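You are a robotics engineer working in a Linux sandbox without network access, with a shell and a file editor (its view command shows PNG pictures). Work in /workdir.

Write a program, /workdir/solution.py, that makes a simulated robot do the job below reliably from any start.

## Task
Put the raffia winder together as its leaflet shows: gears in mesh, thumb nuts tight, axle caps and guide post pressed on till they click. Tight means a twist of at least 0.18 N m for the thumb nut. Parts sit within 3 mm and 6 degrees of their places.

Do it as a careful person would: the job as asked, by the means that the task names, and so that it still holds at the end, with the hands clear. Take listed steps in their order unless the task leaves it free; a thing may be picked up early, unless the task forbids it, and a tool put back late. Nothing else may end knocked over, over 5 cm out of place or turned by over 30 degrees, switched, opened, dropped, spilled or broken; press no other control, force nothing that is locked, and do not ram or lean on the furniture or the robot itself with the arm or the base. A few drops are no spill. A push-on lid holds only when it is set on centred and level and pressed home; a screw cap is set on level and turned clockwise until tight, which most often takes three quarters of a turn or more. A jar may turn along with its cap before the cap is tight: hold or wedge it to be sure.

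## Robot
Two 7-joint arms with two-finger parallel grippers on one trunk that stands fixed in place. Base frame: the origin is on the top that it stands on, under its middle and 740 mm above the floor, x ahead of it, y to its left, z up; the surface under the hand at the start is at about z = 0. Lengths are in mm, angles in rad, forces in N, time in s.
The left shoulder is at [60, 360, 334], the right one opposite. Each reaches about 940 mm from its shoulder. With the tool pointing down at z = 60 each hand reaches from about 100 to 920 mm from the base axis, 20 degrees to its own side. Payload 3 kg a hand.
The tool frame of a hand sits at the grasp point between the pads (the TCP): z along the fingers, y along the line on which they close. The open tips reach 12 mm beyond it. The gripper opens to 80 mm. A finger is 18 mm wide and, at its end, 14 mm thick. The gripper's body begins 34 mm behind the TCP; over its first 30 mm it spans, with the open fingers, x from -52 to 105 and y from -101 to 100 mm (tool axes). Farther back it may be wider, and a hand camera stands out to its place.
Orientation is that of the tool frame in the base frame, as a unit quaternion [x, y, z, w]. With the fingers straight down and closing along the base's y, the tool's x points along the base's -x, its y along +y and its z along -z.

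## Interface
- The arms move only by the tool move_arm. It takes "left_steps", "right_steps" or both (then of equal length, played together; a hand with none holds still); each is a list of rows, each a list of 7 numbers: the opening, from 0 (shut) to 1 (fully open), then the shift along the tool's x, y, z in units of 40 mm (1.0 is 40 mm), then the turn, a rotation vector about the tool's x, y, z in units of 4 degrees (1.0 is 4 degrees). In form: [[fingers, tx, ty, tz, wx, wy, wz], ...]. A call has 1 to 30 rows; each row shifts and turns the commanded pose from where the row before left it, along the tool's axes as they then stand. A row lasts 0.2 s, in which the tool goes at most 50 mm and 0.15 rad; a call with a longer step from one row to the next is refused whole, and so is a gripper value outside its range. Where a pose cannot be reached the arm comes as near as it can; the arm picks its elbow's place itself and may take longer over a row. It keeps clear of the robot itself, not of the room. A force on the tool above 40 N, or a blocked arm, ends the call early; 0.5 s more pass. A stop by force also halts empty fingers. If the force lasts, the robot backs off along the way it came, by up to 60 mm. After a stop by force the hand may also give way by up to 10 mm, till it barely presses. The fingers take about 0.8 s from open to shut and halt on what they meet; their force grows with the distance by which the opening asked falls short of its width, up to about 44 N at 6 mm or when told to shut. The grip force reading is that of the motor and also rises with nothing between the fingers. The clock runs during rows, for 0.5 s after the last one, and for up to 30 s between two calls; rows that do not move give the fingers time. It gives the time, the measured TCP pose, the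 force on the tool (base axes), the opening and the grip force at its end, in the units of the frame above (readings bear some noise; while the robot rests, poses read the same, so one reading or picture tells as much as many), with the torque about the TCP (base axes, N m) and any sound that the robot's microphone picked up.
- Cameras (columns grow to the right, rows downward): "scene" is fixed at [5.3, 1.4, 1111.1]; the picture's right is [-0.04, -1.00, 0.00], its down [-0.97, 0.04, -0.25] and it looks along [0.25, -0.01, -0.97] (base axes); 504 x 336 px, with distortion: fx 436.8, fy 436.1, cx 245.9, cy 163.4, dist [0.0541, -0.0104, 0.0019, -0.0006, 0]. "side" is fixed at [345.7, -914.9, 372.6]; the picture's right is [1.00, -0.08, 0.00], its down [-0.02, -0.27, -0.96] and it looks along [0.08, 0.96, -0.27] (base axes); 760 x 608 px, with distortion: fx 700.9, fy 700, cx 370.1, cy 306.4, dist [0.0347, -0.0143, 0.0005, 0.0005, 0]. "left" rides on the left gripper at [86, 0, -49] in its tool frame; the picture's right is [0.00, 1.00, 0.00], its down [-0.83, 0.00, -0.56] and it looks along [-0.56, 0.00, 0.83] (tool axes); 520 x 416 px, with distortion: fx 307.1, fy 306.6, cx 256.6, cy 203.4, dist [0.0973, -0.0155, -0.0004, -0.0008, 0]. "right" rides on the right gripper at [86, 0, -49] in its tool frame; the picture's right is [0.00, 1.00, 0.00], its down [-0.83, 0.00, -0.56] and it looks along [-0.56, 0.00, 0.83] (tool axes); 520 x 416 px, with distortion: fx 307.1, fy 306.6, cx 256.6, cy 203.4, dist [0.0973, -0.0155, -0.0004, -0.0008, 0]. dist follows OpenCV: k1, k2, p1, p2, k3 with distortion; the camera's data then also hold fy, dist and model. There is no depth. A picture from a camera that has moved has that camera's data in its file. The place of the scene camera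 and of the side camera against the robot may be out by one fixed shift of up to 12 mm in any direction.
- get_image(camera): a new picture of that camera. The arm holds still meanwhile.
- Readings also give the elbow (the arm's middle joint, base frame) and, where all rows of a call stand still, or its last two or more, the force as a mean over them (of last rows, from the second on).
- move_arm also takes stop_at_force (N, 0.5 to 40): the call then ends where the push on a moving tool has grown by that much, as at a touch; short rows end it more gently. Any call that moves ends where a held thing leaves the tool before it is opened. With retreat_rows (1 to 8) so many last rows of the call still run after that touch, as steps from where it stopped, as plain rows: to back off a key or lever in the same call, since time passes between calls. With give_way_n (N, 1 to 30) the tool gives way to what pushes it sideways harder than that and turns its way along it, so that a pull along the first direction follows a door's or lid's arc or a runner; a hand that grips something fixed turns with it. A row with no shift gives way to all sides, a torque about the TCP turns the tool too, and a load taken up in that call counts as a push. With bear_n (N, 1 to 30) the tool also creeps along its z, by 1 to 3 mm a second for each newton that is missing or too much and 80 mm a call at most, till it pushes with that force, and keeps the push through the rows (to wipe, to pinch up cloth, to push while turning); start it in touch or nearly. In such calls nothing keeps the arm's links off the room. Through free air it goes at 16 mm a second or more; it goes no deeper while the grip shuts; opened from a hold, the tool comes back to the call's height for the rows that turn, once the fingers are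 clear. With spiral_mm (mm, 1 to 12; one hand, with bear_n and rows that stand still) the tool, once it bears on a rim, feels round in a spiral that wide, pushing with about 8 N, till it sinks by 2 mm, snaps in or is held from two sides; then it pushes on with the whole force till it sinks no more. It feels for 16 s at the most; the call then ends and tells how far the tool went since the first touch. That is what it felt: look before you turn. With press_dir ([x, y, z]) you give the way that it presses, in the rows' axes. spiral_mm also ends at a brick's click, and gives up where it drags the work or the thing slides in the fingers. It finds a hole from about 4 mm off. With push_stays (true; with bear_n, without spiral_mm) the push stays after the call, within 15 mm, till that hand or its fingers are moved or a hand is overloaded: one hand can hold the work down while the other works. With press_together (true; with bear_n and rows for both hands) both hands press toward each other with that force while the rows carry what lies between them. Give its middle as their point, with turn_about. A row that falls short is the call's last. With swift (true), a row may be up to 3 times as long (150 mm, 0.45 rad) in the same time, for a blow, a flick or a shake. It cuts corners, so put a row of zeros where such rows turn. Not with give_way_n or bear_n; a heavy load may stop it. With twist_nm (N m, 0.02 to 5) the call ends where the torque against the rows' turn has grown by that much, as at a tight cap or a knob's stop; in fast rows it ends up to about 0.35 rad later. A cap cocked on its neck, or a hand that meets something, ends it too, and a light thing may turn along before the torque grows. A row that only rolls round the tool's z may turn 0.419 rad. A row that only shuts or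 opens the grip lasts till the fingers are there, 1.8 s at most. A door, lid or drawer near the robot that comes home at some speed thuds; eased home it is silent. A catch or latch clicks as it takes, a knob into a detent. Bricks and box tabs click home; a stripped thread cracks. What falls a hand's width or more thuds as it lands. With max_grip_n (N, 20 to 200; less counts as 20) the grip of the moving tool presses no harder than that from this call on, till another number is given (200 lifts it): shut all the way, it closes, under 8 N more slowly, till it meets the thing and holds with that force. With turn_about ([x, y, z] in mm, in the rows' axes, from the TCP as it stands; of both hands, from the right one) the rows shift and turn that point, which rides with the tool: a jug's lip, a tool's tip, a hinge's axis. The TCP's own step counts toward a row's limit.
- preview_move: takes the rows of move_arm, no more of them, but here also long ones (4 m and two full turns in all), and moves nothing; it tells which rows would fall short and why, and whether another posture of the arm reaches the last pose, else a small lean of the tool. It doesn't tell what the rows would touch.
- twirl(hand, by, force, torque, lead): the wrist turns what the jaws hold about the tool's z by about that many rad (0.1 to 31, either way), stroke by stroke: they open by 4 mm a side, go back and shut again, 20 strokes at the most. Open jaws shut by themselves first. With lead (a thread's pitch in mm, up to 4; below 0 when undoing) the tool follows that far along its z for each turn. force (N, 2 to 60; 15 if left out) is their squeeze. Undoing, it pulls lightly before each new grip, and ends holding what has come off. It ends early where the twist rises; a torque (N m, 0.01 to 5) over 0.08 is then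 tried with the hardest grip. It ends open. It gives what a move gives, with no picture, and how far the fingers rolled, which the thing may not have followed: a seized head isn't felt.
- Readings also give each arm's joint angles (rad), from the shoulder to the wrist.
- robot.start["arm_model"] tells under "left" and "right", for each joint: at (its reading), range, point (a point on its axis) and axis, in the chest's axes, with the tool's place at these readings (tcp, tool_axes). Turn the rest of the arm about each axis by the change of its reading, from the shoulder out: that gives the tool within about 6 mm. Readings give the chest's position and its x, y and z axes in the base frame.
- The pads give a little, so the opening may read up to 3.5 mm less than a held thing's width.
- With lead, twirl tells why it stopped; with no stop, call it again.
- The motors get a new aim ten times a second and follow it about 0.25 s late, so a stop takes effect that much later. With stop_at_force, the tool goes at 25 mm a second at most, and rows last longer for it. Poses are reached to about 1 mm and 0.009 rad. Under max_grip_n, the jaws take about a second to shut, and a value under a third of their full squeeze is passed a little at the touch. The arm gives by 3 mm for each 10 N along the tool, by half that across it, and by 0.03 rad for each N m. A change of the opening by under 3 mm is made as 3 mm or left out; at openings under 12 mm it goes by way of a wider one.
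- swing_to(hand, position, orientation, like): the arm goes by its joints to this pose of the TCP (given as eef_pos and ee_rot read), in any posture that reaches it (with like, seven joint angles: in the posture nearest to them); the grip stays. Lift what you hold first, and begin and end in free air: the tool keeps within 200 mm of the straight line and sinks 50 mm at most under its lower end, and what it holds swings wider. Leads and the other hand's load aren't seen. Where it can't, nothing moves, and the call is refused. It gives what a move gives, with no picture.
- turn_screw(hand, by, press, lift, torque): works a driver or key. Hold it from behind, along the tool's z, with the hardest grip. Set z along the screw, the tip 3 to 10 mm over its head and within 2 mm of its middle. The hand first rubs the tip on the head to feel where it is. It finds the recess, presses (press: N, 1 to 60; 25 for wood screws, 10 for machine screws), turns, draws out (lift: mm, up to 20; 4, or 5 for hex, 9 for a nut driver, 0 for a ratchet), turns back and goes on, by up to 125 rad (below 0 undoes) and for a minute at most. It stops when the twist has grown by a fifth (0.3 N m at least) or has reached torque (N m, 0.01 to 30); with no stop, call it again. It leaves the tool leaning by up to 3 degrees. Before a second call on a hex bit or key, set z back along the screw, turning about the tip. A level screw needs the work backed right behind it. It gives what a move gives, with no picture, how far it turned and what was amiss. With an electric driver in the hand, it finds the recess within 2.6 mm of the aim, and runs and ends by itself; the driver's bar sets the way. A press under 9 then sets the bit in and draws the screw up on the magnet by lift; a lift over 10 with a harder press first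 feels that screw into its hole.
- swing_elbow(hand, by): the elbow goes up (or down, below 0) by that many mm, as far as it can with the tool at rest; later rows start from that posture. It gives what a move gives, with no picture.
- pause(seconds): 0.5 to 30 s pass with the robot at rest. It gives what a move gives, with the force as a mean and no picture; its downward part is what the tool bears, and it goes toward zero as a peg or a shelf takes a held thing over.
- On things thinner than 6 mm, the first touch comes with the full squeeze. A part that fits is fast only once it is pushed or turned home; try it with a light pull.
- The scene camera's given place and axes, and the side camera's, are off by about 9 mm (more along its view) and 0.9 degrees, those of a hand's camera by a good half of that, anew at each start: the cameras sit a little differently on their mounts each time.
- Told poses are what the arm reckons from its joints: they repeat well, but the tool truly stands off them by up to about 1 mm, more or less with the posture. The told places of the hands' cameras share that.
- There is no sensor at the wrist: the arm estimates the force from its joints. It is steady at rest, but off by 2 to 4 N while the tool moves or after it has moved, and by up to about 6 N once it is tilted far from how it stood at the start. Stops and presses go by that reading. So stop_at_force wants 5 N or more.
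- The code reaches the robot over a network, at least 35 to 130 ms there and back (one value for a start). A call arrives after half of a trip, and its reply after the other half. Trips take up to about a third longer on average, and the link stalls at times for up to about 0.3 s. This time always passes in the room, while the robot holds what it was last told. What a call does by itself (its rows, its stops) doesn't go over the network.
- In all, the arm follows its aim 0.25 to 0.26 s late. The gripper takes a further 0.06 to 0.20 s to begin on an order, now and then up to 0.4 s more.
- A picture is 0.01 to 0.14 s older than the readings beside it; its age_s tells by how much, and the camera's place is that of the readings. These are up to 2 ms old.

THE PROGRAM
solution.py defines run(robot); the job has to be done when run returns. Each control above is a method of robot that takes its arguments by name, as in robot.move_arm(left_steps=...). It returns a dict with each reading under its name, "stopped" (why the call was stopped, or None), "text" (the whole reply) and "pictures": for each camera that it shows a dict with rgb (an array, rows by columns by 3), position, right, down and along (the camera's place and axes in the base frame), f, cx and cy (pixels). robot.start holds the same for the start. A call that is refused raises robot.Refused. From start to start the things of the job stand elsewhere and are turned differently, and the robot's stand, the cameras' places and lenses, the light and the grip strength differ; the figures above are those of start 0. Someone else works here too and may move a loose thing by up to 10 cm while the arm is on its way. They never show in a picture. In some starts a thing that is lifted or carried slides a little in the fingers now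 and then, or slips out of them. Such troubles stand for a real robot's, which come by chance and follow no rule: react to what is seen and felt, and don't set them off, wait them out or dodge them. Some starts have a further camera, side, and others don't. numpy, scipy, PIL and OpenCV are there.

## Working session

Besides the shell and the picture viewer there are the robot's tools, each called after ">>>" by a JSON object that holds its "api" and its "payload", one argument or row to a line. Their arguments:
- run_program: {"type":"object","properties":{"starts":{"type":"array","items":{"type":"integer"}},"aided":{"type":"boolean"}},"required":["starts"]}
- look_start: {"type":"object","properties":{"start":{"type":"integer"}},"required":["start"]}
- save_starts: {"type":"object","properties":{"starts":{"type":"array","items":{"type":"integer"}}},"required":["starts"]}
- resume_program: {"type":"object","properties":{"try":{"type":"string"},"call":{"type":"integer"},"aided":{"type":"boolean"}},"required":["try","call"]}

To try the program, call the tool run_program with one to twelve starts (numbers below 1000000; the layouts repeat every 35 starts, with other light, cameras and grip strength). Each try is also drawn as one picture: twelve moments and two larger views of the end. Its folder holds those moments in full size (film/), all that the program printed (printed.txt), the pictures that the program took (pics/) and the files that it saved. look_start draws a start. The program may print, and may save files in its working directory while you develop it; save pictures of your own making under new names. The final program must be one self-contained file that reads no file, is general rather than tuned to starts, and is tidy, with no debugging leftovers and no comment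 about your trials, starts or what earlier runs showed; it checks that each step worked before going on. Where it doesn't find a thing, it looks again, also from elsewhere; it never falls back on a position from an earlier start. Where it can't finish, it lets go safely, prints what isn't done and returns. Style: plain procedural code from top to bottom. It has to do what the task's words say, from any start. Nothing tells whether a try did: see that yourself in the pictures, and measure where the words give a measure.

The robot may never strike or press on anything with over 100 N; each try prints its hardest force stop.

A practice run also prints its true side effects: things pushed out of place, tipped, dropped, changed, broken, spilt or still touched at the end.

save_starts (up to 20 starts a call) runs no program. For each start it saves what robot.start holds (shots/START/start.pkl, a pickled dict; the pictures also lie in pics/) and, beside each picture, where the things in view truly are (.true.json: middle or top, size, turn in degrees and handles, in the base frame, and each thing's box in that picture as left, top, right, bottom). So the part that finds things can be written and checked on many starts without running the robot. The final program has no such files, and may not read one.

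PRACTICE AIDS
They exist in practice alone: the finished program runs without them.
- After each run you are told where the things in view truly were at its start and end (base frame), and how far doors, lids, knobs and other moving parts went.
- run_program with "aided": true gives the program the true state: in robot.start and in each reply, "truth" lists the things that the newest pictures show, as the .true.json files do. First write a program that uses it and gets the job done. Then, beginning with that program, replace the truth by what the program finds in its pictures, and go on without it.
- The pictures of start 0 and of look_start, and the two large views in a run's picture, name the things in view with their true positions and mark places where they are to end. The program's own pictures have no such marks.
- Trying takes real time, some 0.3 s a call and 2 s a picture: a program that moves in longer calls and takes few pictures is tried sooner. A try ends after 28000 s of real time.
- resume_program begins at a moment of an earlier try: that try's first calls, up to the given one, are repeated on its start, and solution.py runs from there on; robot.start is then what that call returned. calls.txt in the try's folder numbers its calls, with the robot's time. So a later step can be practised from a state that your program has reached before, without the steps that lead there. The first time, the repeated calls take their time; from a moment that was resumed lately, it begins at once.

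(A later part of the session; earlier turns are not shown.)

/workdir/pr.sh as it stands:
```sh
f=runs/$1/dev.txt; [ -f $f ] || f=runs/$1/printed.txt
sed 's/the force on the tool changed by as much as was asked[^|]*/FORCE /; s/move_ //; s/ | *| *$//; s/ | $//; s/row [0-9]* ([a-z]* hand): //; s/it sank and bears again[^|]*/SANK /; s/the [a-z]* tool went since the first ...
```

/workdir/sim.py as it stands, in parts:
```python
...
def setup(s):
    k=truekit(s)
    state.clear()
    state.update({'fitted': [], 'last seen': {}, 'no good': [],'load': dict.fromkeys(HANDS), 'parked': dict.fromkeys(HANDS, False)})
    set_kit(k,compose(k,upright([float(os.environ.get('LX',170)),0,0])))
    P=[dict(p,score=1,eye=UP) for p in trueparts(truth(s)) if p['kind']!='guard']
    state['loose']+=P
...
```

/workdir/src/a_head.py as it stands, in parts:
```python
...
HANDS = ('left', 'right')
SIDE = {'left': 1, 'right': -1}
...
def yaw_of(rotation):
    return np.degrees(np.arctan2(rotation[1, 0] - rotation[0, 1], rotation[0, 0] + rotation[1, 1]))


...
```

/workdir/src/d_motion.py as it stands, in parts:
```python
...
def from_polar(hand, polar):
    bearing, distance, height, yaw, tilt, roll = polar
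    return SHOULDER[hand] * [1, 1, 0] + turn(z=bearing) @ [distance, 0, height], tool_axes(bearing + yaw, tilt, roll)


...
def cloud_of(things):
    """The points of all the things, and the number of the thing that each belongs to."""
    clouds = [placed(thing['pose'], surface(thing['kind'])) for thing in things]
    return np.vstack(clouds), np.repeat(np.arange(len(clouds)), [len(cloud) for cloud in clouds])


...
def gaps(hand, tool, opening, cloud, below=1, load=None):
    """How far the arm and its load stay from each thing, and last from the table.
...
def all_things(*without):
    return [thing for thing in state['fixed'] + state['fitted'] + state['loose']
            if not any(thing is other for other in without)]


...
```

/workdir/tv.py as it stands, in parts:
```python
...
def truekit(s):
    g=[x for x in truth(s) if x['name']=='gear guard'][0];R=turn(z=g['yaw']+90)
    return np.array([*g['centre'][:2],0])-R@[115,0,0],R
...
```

```bash
cd /workdir; echo "### 14"; sh pr.sh 026_start14 150 | sed -n '/survey/,$p' | head -32; echo "### 28"; sh pr.sh 026_start28 190 | head -5;  sh pr.sh 026_start28 150 | sed -n '/===== 2/,$p' | head -24; echo "### 18"; sh pr.sh 026_start18 150 | grep -e survey -e calib;  sh pr.sh 026_start18 150 | sed -n '/===== 8/,$p' | head
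```

```text
### 14
[56] survey leaflet [array([166., 63., 0.])] guard:1.00 post:1.00 wheel:0.74 middle gear:0.79 spool:0.76 flange:0.79 bush:0.89 reel:0.73 bush:0.87 nut
[56] ===== 0 bush t 73.5
[62] pick bush [304.1 143.2 -0.1] l326 y27 t0 ro0 score 0.87 True w 17.7 err [0.1 -0.8 -0.5] tilt 0
[65] grip 0.77 moved [-0.5 -0. -0.4] [-0. -0.1 0. ] err [-0. -0.9 -0.6] tilt 0
[65] over l441 y-3 t-0 ro-0 seat [384.4 62.5 18. ] shift [-0.2 -0.5 0. ]
[68] lowered True 95.8 off [0.3 0.3]
[71] on pin [0.2 0.3 0.8] yaw -29.7 match 0.75 err [-0.4 -0.2 0.4] tilt 0
[71] on pin [0.7 -0.2 6.2] yaw -29.7 match 0.56 err [0.2 -0.7 5.9] tilt 0
[71] confirm True seat yaw -29.7
[71] ===== 1 bush t 124.5
[77] pick bush [304.8 33.8 0.2] l409 y-37 t12 ro0 score 0.89 True w 16.8 err [-1.2 -0.2 -0.2] tilt 0
[80] grip 0.62 moved [0.8 -0. -0. ] [0. -0.1 -0. ] err [-0.5 -0.7 -0.1] tilt 0
[80] over l469 y-14 t11 ro0 seat [384.2 23.7 17.9] shift [-0.5 -0.4 -0.1]
[83] lowered True 18.2 off [0.8 0.1]
[86] on pin [0.1 -0.2 -0.2] yaw 29.8 match 0.78 err [-0.7 -0.5 -0.7] tilt 0
[86] on pin [0.4 -0.5 8.2] yaw 29.8 match 0.37 err [-0.4 -0.8 7.8] tilt 0
[86] confirm True seat yaw 29.8
[86] ===== 2 bush t 145.7
[90] ELBOW right [-0.3 -0.1 1.4 2.9 0.2 0.7 -0.2] [62.0, -276.9, 650.0]
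[94] ELBOW right [-0.2 -0.2 1.4 2.9 0.3 0.7 -0.2] [50.1, -275.1, 648.9]
[94] pick bush [177.2 -173.1 0. ] r222 y2 t25 ro0 score 0.83 True w 17.7 err [0.2 -0.1 -0.3] tilt 0
[98] grip 0.7 moved [0.2 -0.1 -0.1] [0. -0. -0.] err [0.1 -0.2 -0.3] tilt 0
[98] over r464 y-60 t25 ro0 seat [385. -30.2 18.3] shift [0.3 -0.2 0.3]
[103] lowered True 39.3 off [0.3 0.3]
[106] on pin [0.3 0.4 0.3] yaw -74.8 match 0.74 err [0.3 0.1 0.2] tilt 0
[106] on pin [-0.8 0.6 5.4] yaw -74.8 match 0.77 err [-0.8 0.4 5.3] tilt 0
[109] on pin [0.6 -0.1 2.1] yaw -74.8 match 0.76 err [0.6 -0.3 2.1] tilt 0
[109] on pin [0.5 -0.1 7. ] yaw -74.8 match 0.77 err [0.5 -0.3 6.9] tilt 0
[112] on pin [0.7 0.4 -1.8] yaw -74.8 match 0.73 err [0.7 0.2 -1.9] tilt 0
[112] on pin [0.5 0.7 5.8] yaw -74.8 match 0.74 err [0.5 0.5 5.8] tilt 0
[112] confirm False seat yaw -74.8
[112] search ['bush'] []
### 28
[37] calib right [-1.9 2.9 3.6 -0.3 0.4 -0.8] [384.8 65.2 0. ] -0.02 5
[54] calib left [-0.8 -5.3 10.5 -0. -0.3 -0. ] [384.9 64.8 0. ] 0.15 5
[54] search ['bush'] []
[106] survey leaflet [array([175., -14., 0.])] guard:1.00 post:1.00 large gear:0.81 flange:0.84 wheel:0.70 spool:0.78 reel:0.73 middle gear:0.73 core:0.77 nut:0.79 small gear:0.73 bush:0.87 
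[106] ===== 0 bush t 184.1
[154] ===== 2 bush t 269.5
[154] search ['bush'] []
[234] end t 447.1 cpu 79
### 18
[37] calib right [-4.4 2.2 12.3 0. 0.1 0.4] [385. -34.2 0. ] 0.28 5
[54] calib left [0.3 -2.8 10.2 0.2 -0.4 -0.2] [385.3 -35. 0. ] 0.06 5
[54] survey leaflet [array([158., 12., 0.])] guard:1.00 post:1.00 wheel:0.78 core:0.86 flange:0.78 small gear:0.79 nut:0.84 spool:0.74 large gear:0.60
[185] ===== 8 guard t 321.9
[187] end t 330.1 cpu 50
```

```bash
cd /workdir; echo "### 23"; sh pr.sh 026_start23 150 | sed -n '/===== 10/,$p' | head -32; echo "### 8"; sh pr.sh 026_start8 150 | grep -A7 "held thing" | head -40;
```

```text
### 23
[292] ===== 10 nut t 638.8
[303] pick nut [217. -232.7 -0.1] r204 y6 t25 ro0 score 0.8 True w 24.7 err [0. 0.3 -0.3] tilt 0
[305] r [368. -321.9 84.8] F [1.3 -1.7 1.6] Mz -0.18 w 0.0 | the held thing left the tool; the commanded pose is now the meas
[305] search ['nut'] []
[314] pick nut [325.8 -338.6 -0.5] r269 y-5 t12 ro0 score 0.85 True w 24.8 err [-1.2 0.4 -0.7] tilt 180
[317] grip 0.41 moved [0.8 -0. 0.4] [-0. 0. 0.] err [-1.4 0.4 -1.5] tilt 180
[318] r [401.2 -340.1 17.2] F [1.9 -1.8 1.9] Mz -0.01 w 24.8 | FORCE
[320] set down [399.4 -340. -0. ]
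[326] pick nut [398.3 -339.6 -0.2] r344 y-18 t0 ro0 score 1 True w 24.1 err [-3.7 0.4 -0.4] tilt 180
[329] grip 0.39 moved [0.5 0. 0.2] [0. 0. -0.] err [1. -3.7 -0.7] tilt 180
[329] over r471 y51 t0 ro-0 seat [335. 17.6 58. ] shift [-0. 0.5 -0. ]
[332] r [333.7 22.8 78.3] F [-0.7 -2. 2.8] Mz -0.02 w 24.1 | FORCE
[333] r [334. 18.8 68.3] F [0. 0.1 0.9] Mz 0.12 w 24.1 | SANK | went: [0.1, -4.1, -10.3]
[333] lowered True 51.0 off [0.4 -3.7]
[338] r [335. 17. 68.] F [-2. -0.2 1.1] Mz 0.05 w 25.4 | the force on the tool passed its limit at 40 N (the readings are
[339] r [322.5 17.1 67.1] F [-0.1 -1.2 0.5] Mz 0.01 w 34.4 | the force on the tool passed its limit at 53 N (the readings are
[340] r [308.2 12.5 66.5] F [-1.2 -1.4 0.1] Mz 0.1 w 34.4 | the force on the tool passed its limit at 70 N (the readings are
[341] r [299.1 9. 64.9] F [-0.1 -1.6 0.7] Mz -0.09 w 34.4 | the force on the tool passed its limit at 45 N (the readings are
[341] ELBOW right [-0.1 0.5 0.9 2.5 -1. 0.5 -1.7] [258.1, -305.9, 588.1]
[342] r [293.9 5.5 64.6] F [0.3 -0.7 0.3] Mz -0.05 w 34.4 | the force on the tool passed its limit at 43 N (the readings are
[343] r [286.6 -2.9 64.6] F [-0.2 -0.7 0.6] Mz -0.03 w 34.4 | the force on the tool passed its limit at 62 N (the readings are
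[344] r [282.7 -6.5 64. ] F [0.7 -0.6 0.5] Mz 0.01 w 34.4 | the force on the tool passed its limit at 40 N (the readings are
[347] ELBOW right [-2.6 0.8 2.2 2.5 -0.6 1.3 0. ] [-61.1, -522.0, 589.9]
[349] end t 777.1 cpu 125
### 8
[95] l [325.3 -138.8 131.4] F [0.1 2.2 1.5] Mz 0.08 w 0.0 | the held thing left the tool; the commanded pose is now the measu
[101] pick guard [500.3 -35.6 12.6] l614 y-45 t0 ro4 score 1 True w 43.5 err [0.3 -0.6 0.1] tilt 0 yawerr 0.1
[105] grip 0.78 moved [0.2 -0.2 -0.2] [0. 0.1 0.1] err [-0.6 0.5 0.4] tilt 0 yawerr -0.4
[106] l [497.6 381.4 14.9] F [1.3 1.2 1.2] Mz 0.0 w 43.5 | FORCE
[108] set down [460.6 360.4 0. ]
[114] pick bush [491.3 107.4 -0.1] l503 y-15 t0 ro0 score 0.82 True w 16.8 err [0.3 -0.6 -0.5] tilt 0
[117] grip 0.81 moved [2.1 -0. 0.3] [0. 0. 0.] err [-0.4 0.2 1.9] tilt 0
[118] l [345.3 216.8 16.3] F [0.9 1.4 1.7] Mz 0.09 w 16.5 | FORCE
--
[128] l [353.9 204.4 170.6] F [1.5 1.2 3.1] Mz 0.0 w 0.0 | the held thing left the tool; the commanded pose is now the measu | heard: thud
[128] search ['bush'] []
[162] ELBOW right [0.4 -0.2 1. 2.5 0.1 1.3 -0.1] [16.1, -302.9, 652.9]
[171] pick bush [352.6 223. 0.1] l323 y-5 t12 ro0 score 0.83 True w 16.8 
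[174] grip 0.61 moved [0.1 -0. -0. ] [0. -0.1 -0. ] err [-0. -0. -0.4] tilt 180
[174] over l544 y-7 t12 ro0 seat [385.3 -76.5 18. ] shift [0.6 -1. 0. ]
[177] lowered True 18.3 off [-0.5 0.5]
[180] on pin [-0.1 -0.1 0.3] yaw -30.3 match 0.76 err [0.2 -0.5 -0. ] tilt 180
--
[361] r [421.2 -460.9 83.9] F [-0.4 0.6 0.7] Mz 0.06 w 0.0 | the held thing left the tool; the commanded pose is now the meas
[361] search ['nut'] []
[370] pick nut [340. -451.9 -0.1] r299 y3 t0 ro0 score 0.86 True w 24.6 
[374] grip 0.55 moved [-0.7 -0.1 3.9] [-0.1 -2.2 0. ] 
[374] over r500 y55 t-0 ro-0 seat [385.3 17.4 58.3] shift [0.7 -0.1 0.3]
[377] lowered True 57.4 off [-0.3 0.8]
[413] r [385. 17.1 68.6] F [0.8 0.4 -0.5] Mz -0.46 w 24.3 | the torque grew by the amount asked; the commanded pose is now t
[439] end t 1042.5 cpu 123
```

```bash
cd /workdir; echo "### 7"; sh pr.sh 026_start7 150 | sed -n '/===== 9/,$p' | head -42; for s in 2 5; do echo "### $s";  sh pr.sh 026_start$s 150 | grep -B1 -A3 "held thing" ; done; python -c "
import pickle,numpy as np
L=pickle.load(open('leaflets.pkl','rb'));print(type(L),str(L)[:600])"; for s in 2 4 5 6 7 8 12 13 14 18 23 28; do echo -n "$s: "; sh pr.sh 026_start$s | grep -o 'leaflet [^)]*'; done
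```

```text
### 7
[247] ===== 9 nut t 497.6
[254] r [-83.7 -54.7 77.6] F [1. -0.7 1. ] Mz 0.0 w 0.0 | the held thing left the tool; the commanded pose is now the meas
[261] pick nut [147. -221.3 -0.2] r165 y-13 t35 ro0 score 0.8 True w 24.9 err [1. 0.7 -0.4] tilt 0
[264] grip 0.62 moved [0.7 0. 0.3] [0. -0. -0.] err [0.3 0.9 -1.4] tilt 1
[265] r [259.1 -156.2 19.9] F [-0.8 -0.5 2.3] Mz 0.31 w 24.9 | FORCE
[267] set down [259.1 -159.8 -0. ]
[270] PREVIEW left hand would fall short: row 13, 14, 15, 16, 17, 18 (row 13: the arm would meet the other arm; short by 92.0 mm and 0.105 rad; anothe
[271] PREVIEW left hand would fall short: row 14, 15 (row 14: the arm would meet the other arm; short by 42.0 mm and 0.0 rad; another posture of the a
[272] PREVIEW left hand would fall short: row 13, 14 (row 13: the arm would meet the other arm; short by 42.0 mm and 0.0 rad; another posture of the a
[273] PREVIEW left hand would fall short: row 15, 16 (row 15: the arm would meet the other arm; short by 43.0 mm and 0.105 rad; another posture of the
[273] pick nut [259.1 -159.8 -0. ] l557 y39 t0 ro0 score 1 False w 26.0 err [0.1 0.2 -30.2] tilt 1
[274] PREVIEW left hand would fall short: row 13, 14, 15, 16, 17, 18 (row 13: the arm would meet the other arm; short by 92.0 mm and 0.105 rad; anothe
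[275] PREVIEW left hand would fall short: row 14, 15 (row 14: the arm would meet the other arm; short by 42.0 mm and 0.0 rad; another posture of the a
[276] PREVIEW left hand would fall short: row 13, 14 (row 13: the arm would meet the other arm; short by 42.0 mm and 0.0 rad; another posture of the a
[277] PREVIEW left hand would fall short: row 15, 16 (row 15: the arm would meet the other arm; short by 42.0 mm and 0.14 rad; another posture of the 
[277] pick nut [259.1 -159.8 -0. ] l557 y54 t0 ro0 score 1 False w 26.0 err [0.1 0.2 -30.2] tilt 1
[278] PREVIEW left hand would fall short: row 13, 14, 15, 16, 17, 18 (row 13: the arm would meet the other arm; short by 92.0 mm and 0.14 rad; another
[279] PREVIEW left hand would fall short: row 14, 15 (row 14: the arm would meet the other arm; short by 42.0 mm and 0.0 rad; another posture of the a
[280] PREVIEW left hand would fall short: row 13, 14 (row 13: the arm would meet the other arm; short by 42.0 mm and 0.0 rad; another posture of the a
[281] PREVIEW left hand would fall short: row 15, 16 (row 15: the arm would meet the other arm; short by 43.0 mm and 0.052 rad; another posture of the
[281] pick nut [259.1 -159.8 -0. ] l557 y24 t0 ro0 score 1 False w 26.0 err [0.1 0.2 -30.2] tilt 1
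[282] PREVIEW left hand would fall short: row 13, 14, 15, 16, 17, 18 (row 13: the arm would meet the other arm; short by 92.0 mm and 0.07 rad; another
[283] PREVIEW left hand would fall short: row 14, 15 (row 14: the arm would meet the other arm; short by 42.0 mm and 0.0 rad; another posture of the a
[284] PREVIEW left hand would fall short: row 13, 14 (row 13: the arm would meet the other arm; short by 42.0 mm and 0.0 rad; another posture of the a
[285] PREVIEW left hand would fall short: row 15, 16, 17 (row 15: the arm would meet the other arm; short by 10.0 mm and 0.035 rad; another posture of
[285] pick nut [259.1 -159.8 -0. ] l557 y69 t0 ro0 score 1 False w 26.0 err [0.1 0.2 -30.2] tilt 1
[286] PREVIEW left hand would fall short: row 13, 14, 15, 16, 17, 18 (row 13: the arm would meet the other arm; short by 92.0 mm and 0.192 rad; anothe
[287] PREVIEW left hand would fall short: row 14, 15 (row 14: the arm would meet the other arm; short by 42.0 mm and 0.0 rad; another posture of the a
[288] PREVIEW left hand would fall short: row 15, 16 (row 15: the arm would meet the other arm; short by 42.0 mm and 0.0 rad; another posture of the a
[289] PREVIEW left hand would fall short: row 15, 16 (row 15: the arm would meet the other arm; short by 43.0 mm and 0.052 rad; another posture of the
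[289] pick nut [259.1 -159.8 -0. ] l557 y-21 t0 ro0 score 1 False w 26.0 err [0.1 0.2 -30.2] tilt 1
[290] PREVIEW left hand would fall short: row 13, 14, 15, 16, 17, 18 (row 13: the arm would meet the other arm; short by 92.0 mm and 0.175 rad; anothe
[291] PREVIEW left hand would fall short: row 14, 15 (row 14: the arm would meet the other arm; short by 42.0 mm and 0.0 rad; another posture of the a
[292] PREVIEW left hand would fall short: row 14, 15 (row 14: the arm would meet the other arm; short by 43.0 mm and 0.0 rad; another posture of the a
[293] PREVIEW left hand would fall short: row 15, 16 (row 15: the arm would meet the other arm; short by 43.0 mm and 0.017 rad; another posture of the
[293] pick nut [259.1 -159.8 -0. ] l557 y-6 t0 ro0 score 1 False w 26.0 err [0.1 0.2 -30.2] tilt 1
[294] PREVIEW left hand would fall short: row 18, 19, 20, 21, 22, 23, 24 (row 18: the arm would meet the other arm; short by 45.0 mm and 0.209 rad; an
[295] PREVIEW left hand would fall short: row 15, 16 (row 15: the arm would meet the other arm; short by 42.0 mm and 0.0 rad; another posture of the a
[296] PREVIEW left hand would fall short: row 16, 17 (row 16: the arm would meet the other arm; short by 42.0 mm and 0.0 rad; another posture of the a
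[297] PREVIEW left hand would fall short: row 15, 16, 17 (row 15: the arm would meet the other arm; short by 4.0 mm and 0.035 rad; another posture of 
[297] pick nut [259.1 -159.8 -0. ] l557 y-186 t0 ro0 score 1 False w 26.0 err [0.1 0.2 -30.2] tilt 1
[298] PREVIEW left hand would fall short: row 14, 15, 16, 17, 18, 19, 20 (row 14: the arm would meet the other arm; short by 16.0 mm and 0.052 rad; an
### 2
[393] pick cap [274.5 -309.8 -0.5] r221 y-13 t25 ro0 score 0.88 True w 16.6 
[395] r [219.8 -16.8 130.2] F [0.8 -3.4 1.3] Mz -0.08 w 0.0 | the held thing left the tool; the commanded pose is now the mea | heard: thud
[401] pick cap [192.8 -211.6 -0.6] r201 y-3 t25 ro0 score 0.89 True w 16.9 
[404] grip 0.73 moved [-0.1 -0.1 0.3] [0. -0. -0.] 
[405] r [220.8 -17.9 19. ] F [1. -3.6 3.8] Mz 0.02 w 16.9 | FORCE
### 5
[254] pick nut [442.7 -39.8 0. ] r500 y140 t-15 ro0 score 0.78 True w 24.8 err [0.7 -0.8 -0.2] tilt 0
[256] r [241.1 62.2 163.2] F [-1.2 0. 1.7] Mz 0.02 w 0.0 | the held thing left the tool; the commanded pose is now the mea | heard: thud
[256] search ['nut'] []
[271] pick nut [252.3 59.6 -0.1] r461 y-50 t0 ro0 score 0.81 True w 24.5 err [-0.7 0.6 -0.3] tilt 0
[275] grip 0.11 moved [0. 0. 0.] [0. 0. 0.] err [-0.3 -0.4 -0.7] tilt 0
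<class 'dict'> {0: (array([173.,  14.,   0.]), np.float64(-0.5)), 1: (array([181.,   1.,   0.]), np.float64(0.0)), 2: (array([181.,   2.,   0.]), np.float64(0.25)), 3: (array([169., -63.,   0.]), np.float64(-1.0)), 4: (array([180.,   2.,   0.]), np.float64(-0.25)), 5: (array([183., -26.,   0.]), np.float64(-0.5)), 6: (array([166., -10.,   0.]), np.float64(-0.25)), 7: (array([173.17157288,  12.        ,   0.        ]), np.float64(-1.0)), 8: (array([172., -29.,   0.]), np.float64(1.0)), 9: (array([182.,   2.,   0.]), np.float64(0.0)), 10: (array([183., -34.,   0.]), np.float64(0.25)), 11: (array([178.,  25.,  
2: leaflet [array([179., 1., 0.]
4: leaflet [array([180., 2., 0.]
5: leaflet [array([181., -25., 0.]
6: leaflet [array([164., -10., 0.]
7: leaflet [array([175.1, 11.3, 0. ]
8: leaflet [array([170., -27., 0.]
12: leaflet [array([173., -16., 0.]
13: leaflet [array([179., 2., 0.]
14: leaflet [array([166., 63., 0.]
18: leaflet [array([158., 12., 0.]
23: leaflet [array([179., 2., 0.]
28: leaflet [array([175., -14., 0.]
```

```bash
cd /workdir; cat > t.py <<'EOF'
from sim import *
L=pickle.load(open('leaflets.pkl','rb'))
print([(s,int(L[s][0][0]),int(L[s][0][1])) for s in L])
for s in range(35):
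    setup(s);c=cloud_of(all_things());k=truekit(s)
    print(s,k[0][:2].round(),round(yaw_of(k[1])),[next((b,d) for b in (55,35,15,-5,-25) for d,z in ((400,330),(340,420)) if gaps(h,from_polar(h,[SIDE[h]*b,d,z,0,0,0]),80,c).min()>45) for h in HANDS],end=' | ' if s%3<2 else '\n')
EOF
python t.py;  sh pr.sh 026_start7 150 | grep -v PREVIEW | sed -n '/^.30[0-9]/,$p' | grep -v "False w 26.0" | tail -22
```

```text
[(0, 173, 14), (1, 181, 1), (2, 181, 2), (3, 169, -63), (4, 180, 2), (5, 183, -26), (6, 166, -10), (7, 173, 11), (8, 172, -29), (9, 182, 2), (10, 183, -34), (11, 178, 25), (12, 174, -18), (13, 179, 3), (14, 168, 66), (15, 167, -67), (16, 167, -30), (17, 183, -4), (18, 156, 11), (19, 181, 4), (20, 175, -4), (21, 181, 1), (22, 178, 78), (23, 180, 1), (24, 172, 28), (25, 172, 7), (26, 179, 2), (27, 180, 3), (28, 175, -15), (29, 169, 2), (30, 167, 1), (31, 180, 1), (32, 163, 27), (33, 180, 1), (34, 182, -27)]
0 [385.  65.] 0 [(55, 400), (55, 400)] | 1 [ 335. -135.] 0 [(55, 400), (55, 400)] | 2 [385. -35.] 0 [(55, 400), (55, 400)]
3 [ 385. -235.] 0 [(55, 400), (55, 400)] | 4 [385. -35.] 0 [(55, 400), (55, 400)] | 5 [385. -35.] 0 [(55, 400), (55, 400)]
6 [385.  65.] 0 [(55, 400), (55, 400)] | 7 [319.  56.] -45 [(55, 400), (-25, 340)] | 8 [385. -35.] 0 [(55, 400), (55, 400)]
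9 [385. -35.] 0 [(55, 400), (55, 400)] | 10 [335. -85.] 0 [(55, 400), (55, 400)] | 11 [385. -85.] 0 [(55, 400), (55, 400)]
12 [385.  15.] 0 [(55, 400), (55, 400)] | 13 [385. -35.] 0 [(55, 400), (55, 400)] | 14 [385.  65.] 0 [(55, 400), (55, 400)]
15 [ 385. -135.] 0 [(55, 400), (55, 400)] | 16 [385. -35.] 0 [(55, 400), (55, 400)] | 17 [385. -35.] 0 [(55, 400), (55, 400)]
18 [385. -35.] 0 [(55, 400), (55, 400)] | 19 [385. -85.] 0 [(55, 400), (55, 400)] | 20 [385. -35.] 0 [(55, 400), (55, 400)]
21 [335. -85.] 0 [(55, 400), (55, 400)] | 22 [ 335. -135.] 0 [(55, 400), (55, 400)] | 23 [335. -35.] 0 [(55, 400), (55, 400)]
24 [385. 165.] 0 [(55, 400), (55, 400)] | 25 [ 385. -135.] 0 [(55, 400), (55, 400)] | 26 [385.  65.] 0 [(55, 400), (55, 400)]
27 [385.  65.] 0 [(55, 400), (55, 400)] | 28 [385.  65.] 0 [(55, 400), (55, 400)] | 29 [385.  15.] 0 [(55, 400), (55, 400)]
30 [385. 165.] 0 [(55, 400), (55, 400)] | 31 [385. -35.] 0 [(55, 400), (55, 400)] | 32 [385. -35.] 0 [(55, 400), (55, 400)]
33 [385.  65.] 0 [(55, 400), (55, 400)] | 34 [ 385. -135.] 0 [(55, 400), (55, 400)] | [341] pick nut [259.9 -161. -0. ] l556 y-156 t12 ro0 score 1 True w 24.7 err [0.9 -1. -0.2] tilt 0
[344] grip 0.57 moved [-1. -0. -0.5] [-0. -0.1 0. ] err [0.3 0.4 0.2] tilt 1
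[345] l [280.6 -139.9 18.4] F [-0.5 0.5 0.6] Mz -0.06 w 24.5 | FORCE
[347] set down [280.8 -140.1 -0. ]
[353] pick nut [280.7 -139.8 -0.1] l547 y51 t0 ro0 score 1 True w 24.5 err [-0.3 0.2 -0.3] tilt 0
[356] grip 0.69 moved [-0.7 -0. 0.2] [-0. -0. 0.] err [0.8 -0.4 -0.5] tilt 0
[356] over l439 y-20 t-0 ro-0 seat [207.4 -55. 58.2] shift [0.8 0.5 0.2]
[360] lowered True 57.7 off [-1.1 -0.4]
[372] l [206.9 -54.3 67.4] F [-0.9 1.1 0.7] Mz -0.18 w 24.5 | the torque grew by the amount asked; the commanded pose is now th
[375] l [207. -54.3 67. ] F [-2.3 0.1 -0.4] Mz -0.22 w 24.5 | the torque grew by the amount asked; the commanded pose is now th
[378] on pin [0.3 -0.5 -0.2] yaw 150.0 match 0.62 err [1.8 -0.6 -0.2] tilt 0
[378] on pin [-0. -0.5 9.9] yaw 150.0 match 0.23 err [1.4 -0.5 9.9] tilt 0
[378] confirm True seat yaw 150.0
[378] ===== 10 nut t 775.5
[378] search ['nut'] []
[391] pick nut [-71.7 -53.4 -0.1] r334 y67 t25 ro0 score 0.62 False w 33.8 err [0.3 0.6 -0.3] tilt 0
[391] pick nut [-71.7 -53.4 -0.1] r335 y51 t35 ro0 score 0.62 False w 33.8 err [0.3 0.6 -0.3] tilt 0
[398] pick nut [-73.6 -53.8 0.1] r335 y66 t35 ro0 score 0.8 True w 24.3 err [-1.6 0.2 -0.1] tilt 0
[398] end t 841.7 cpu 296
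```

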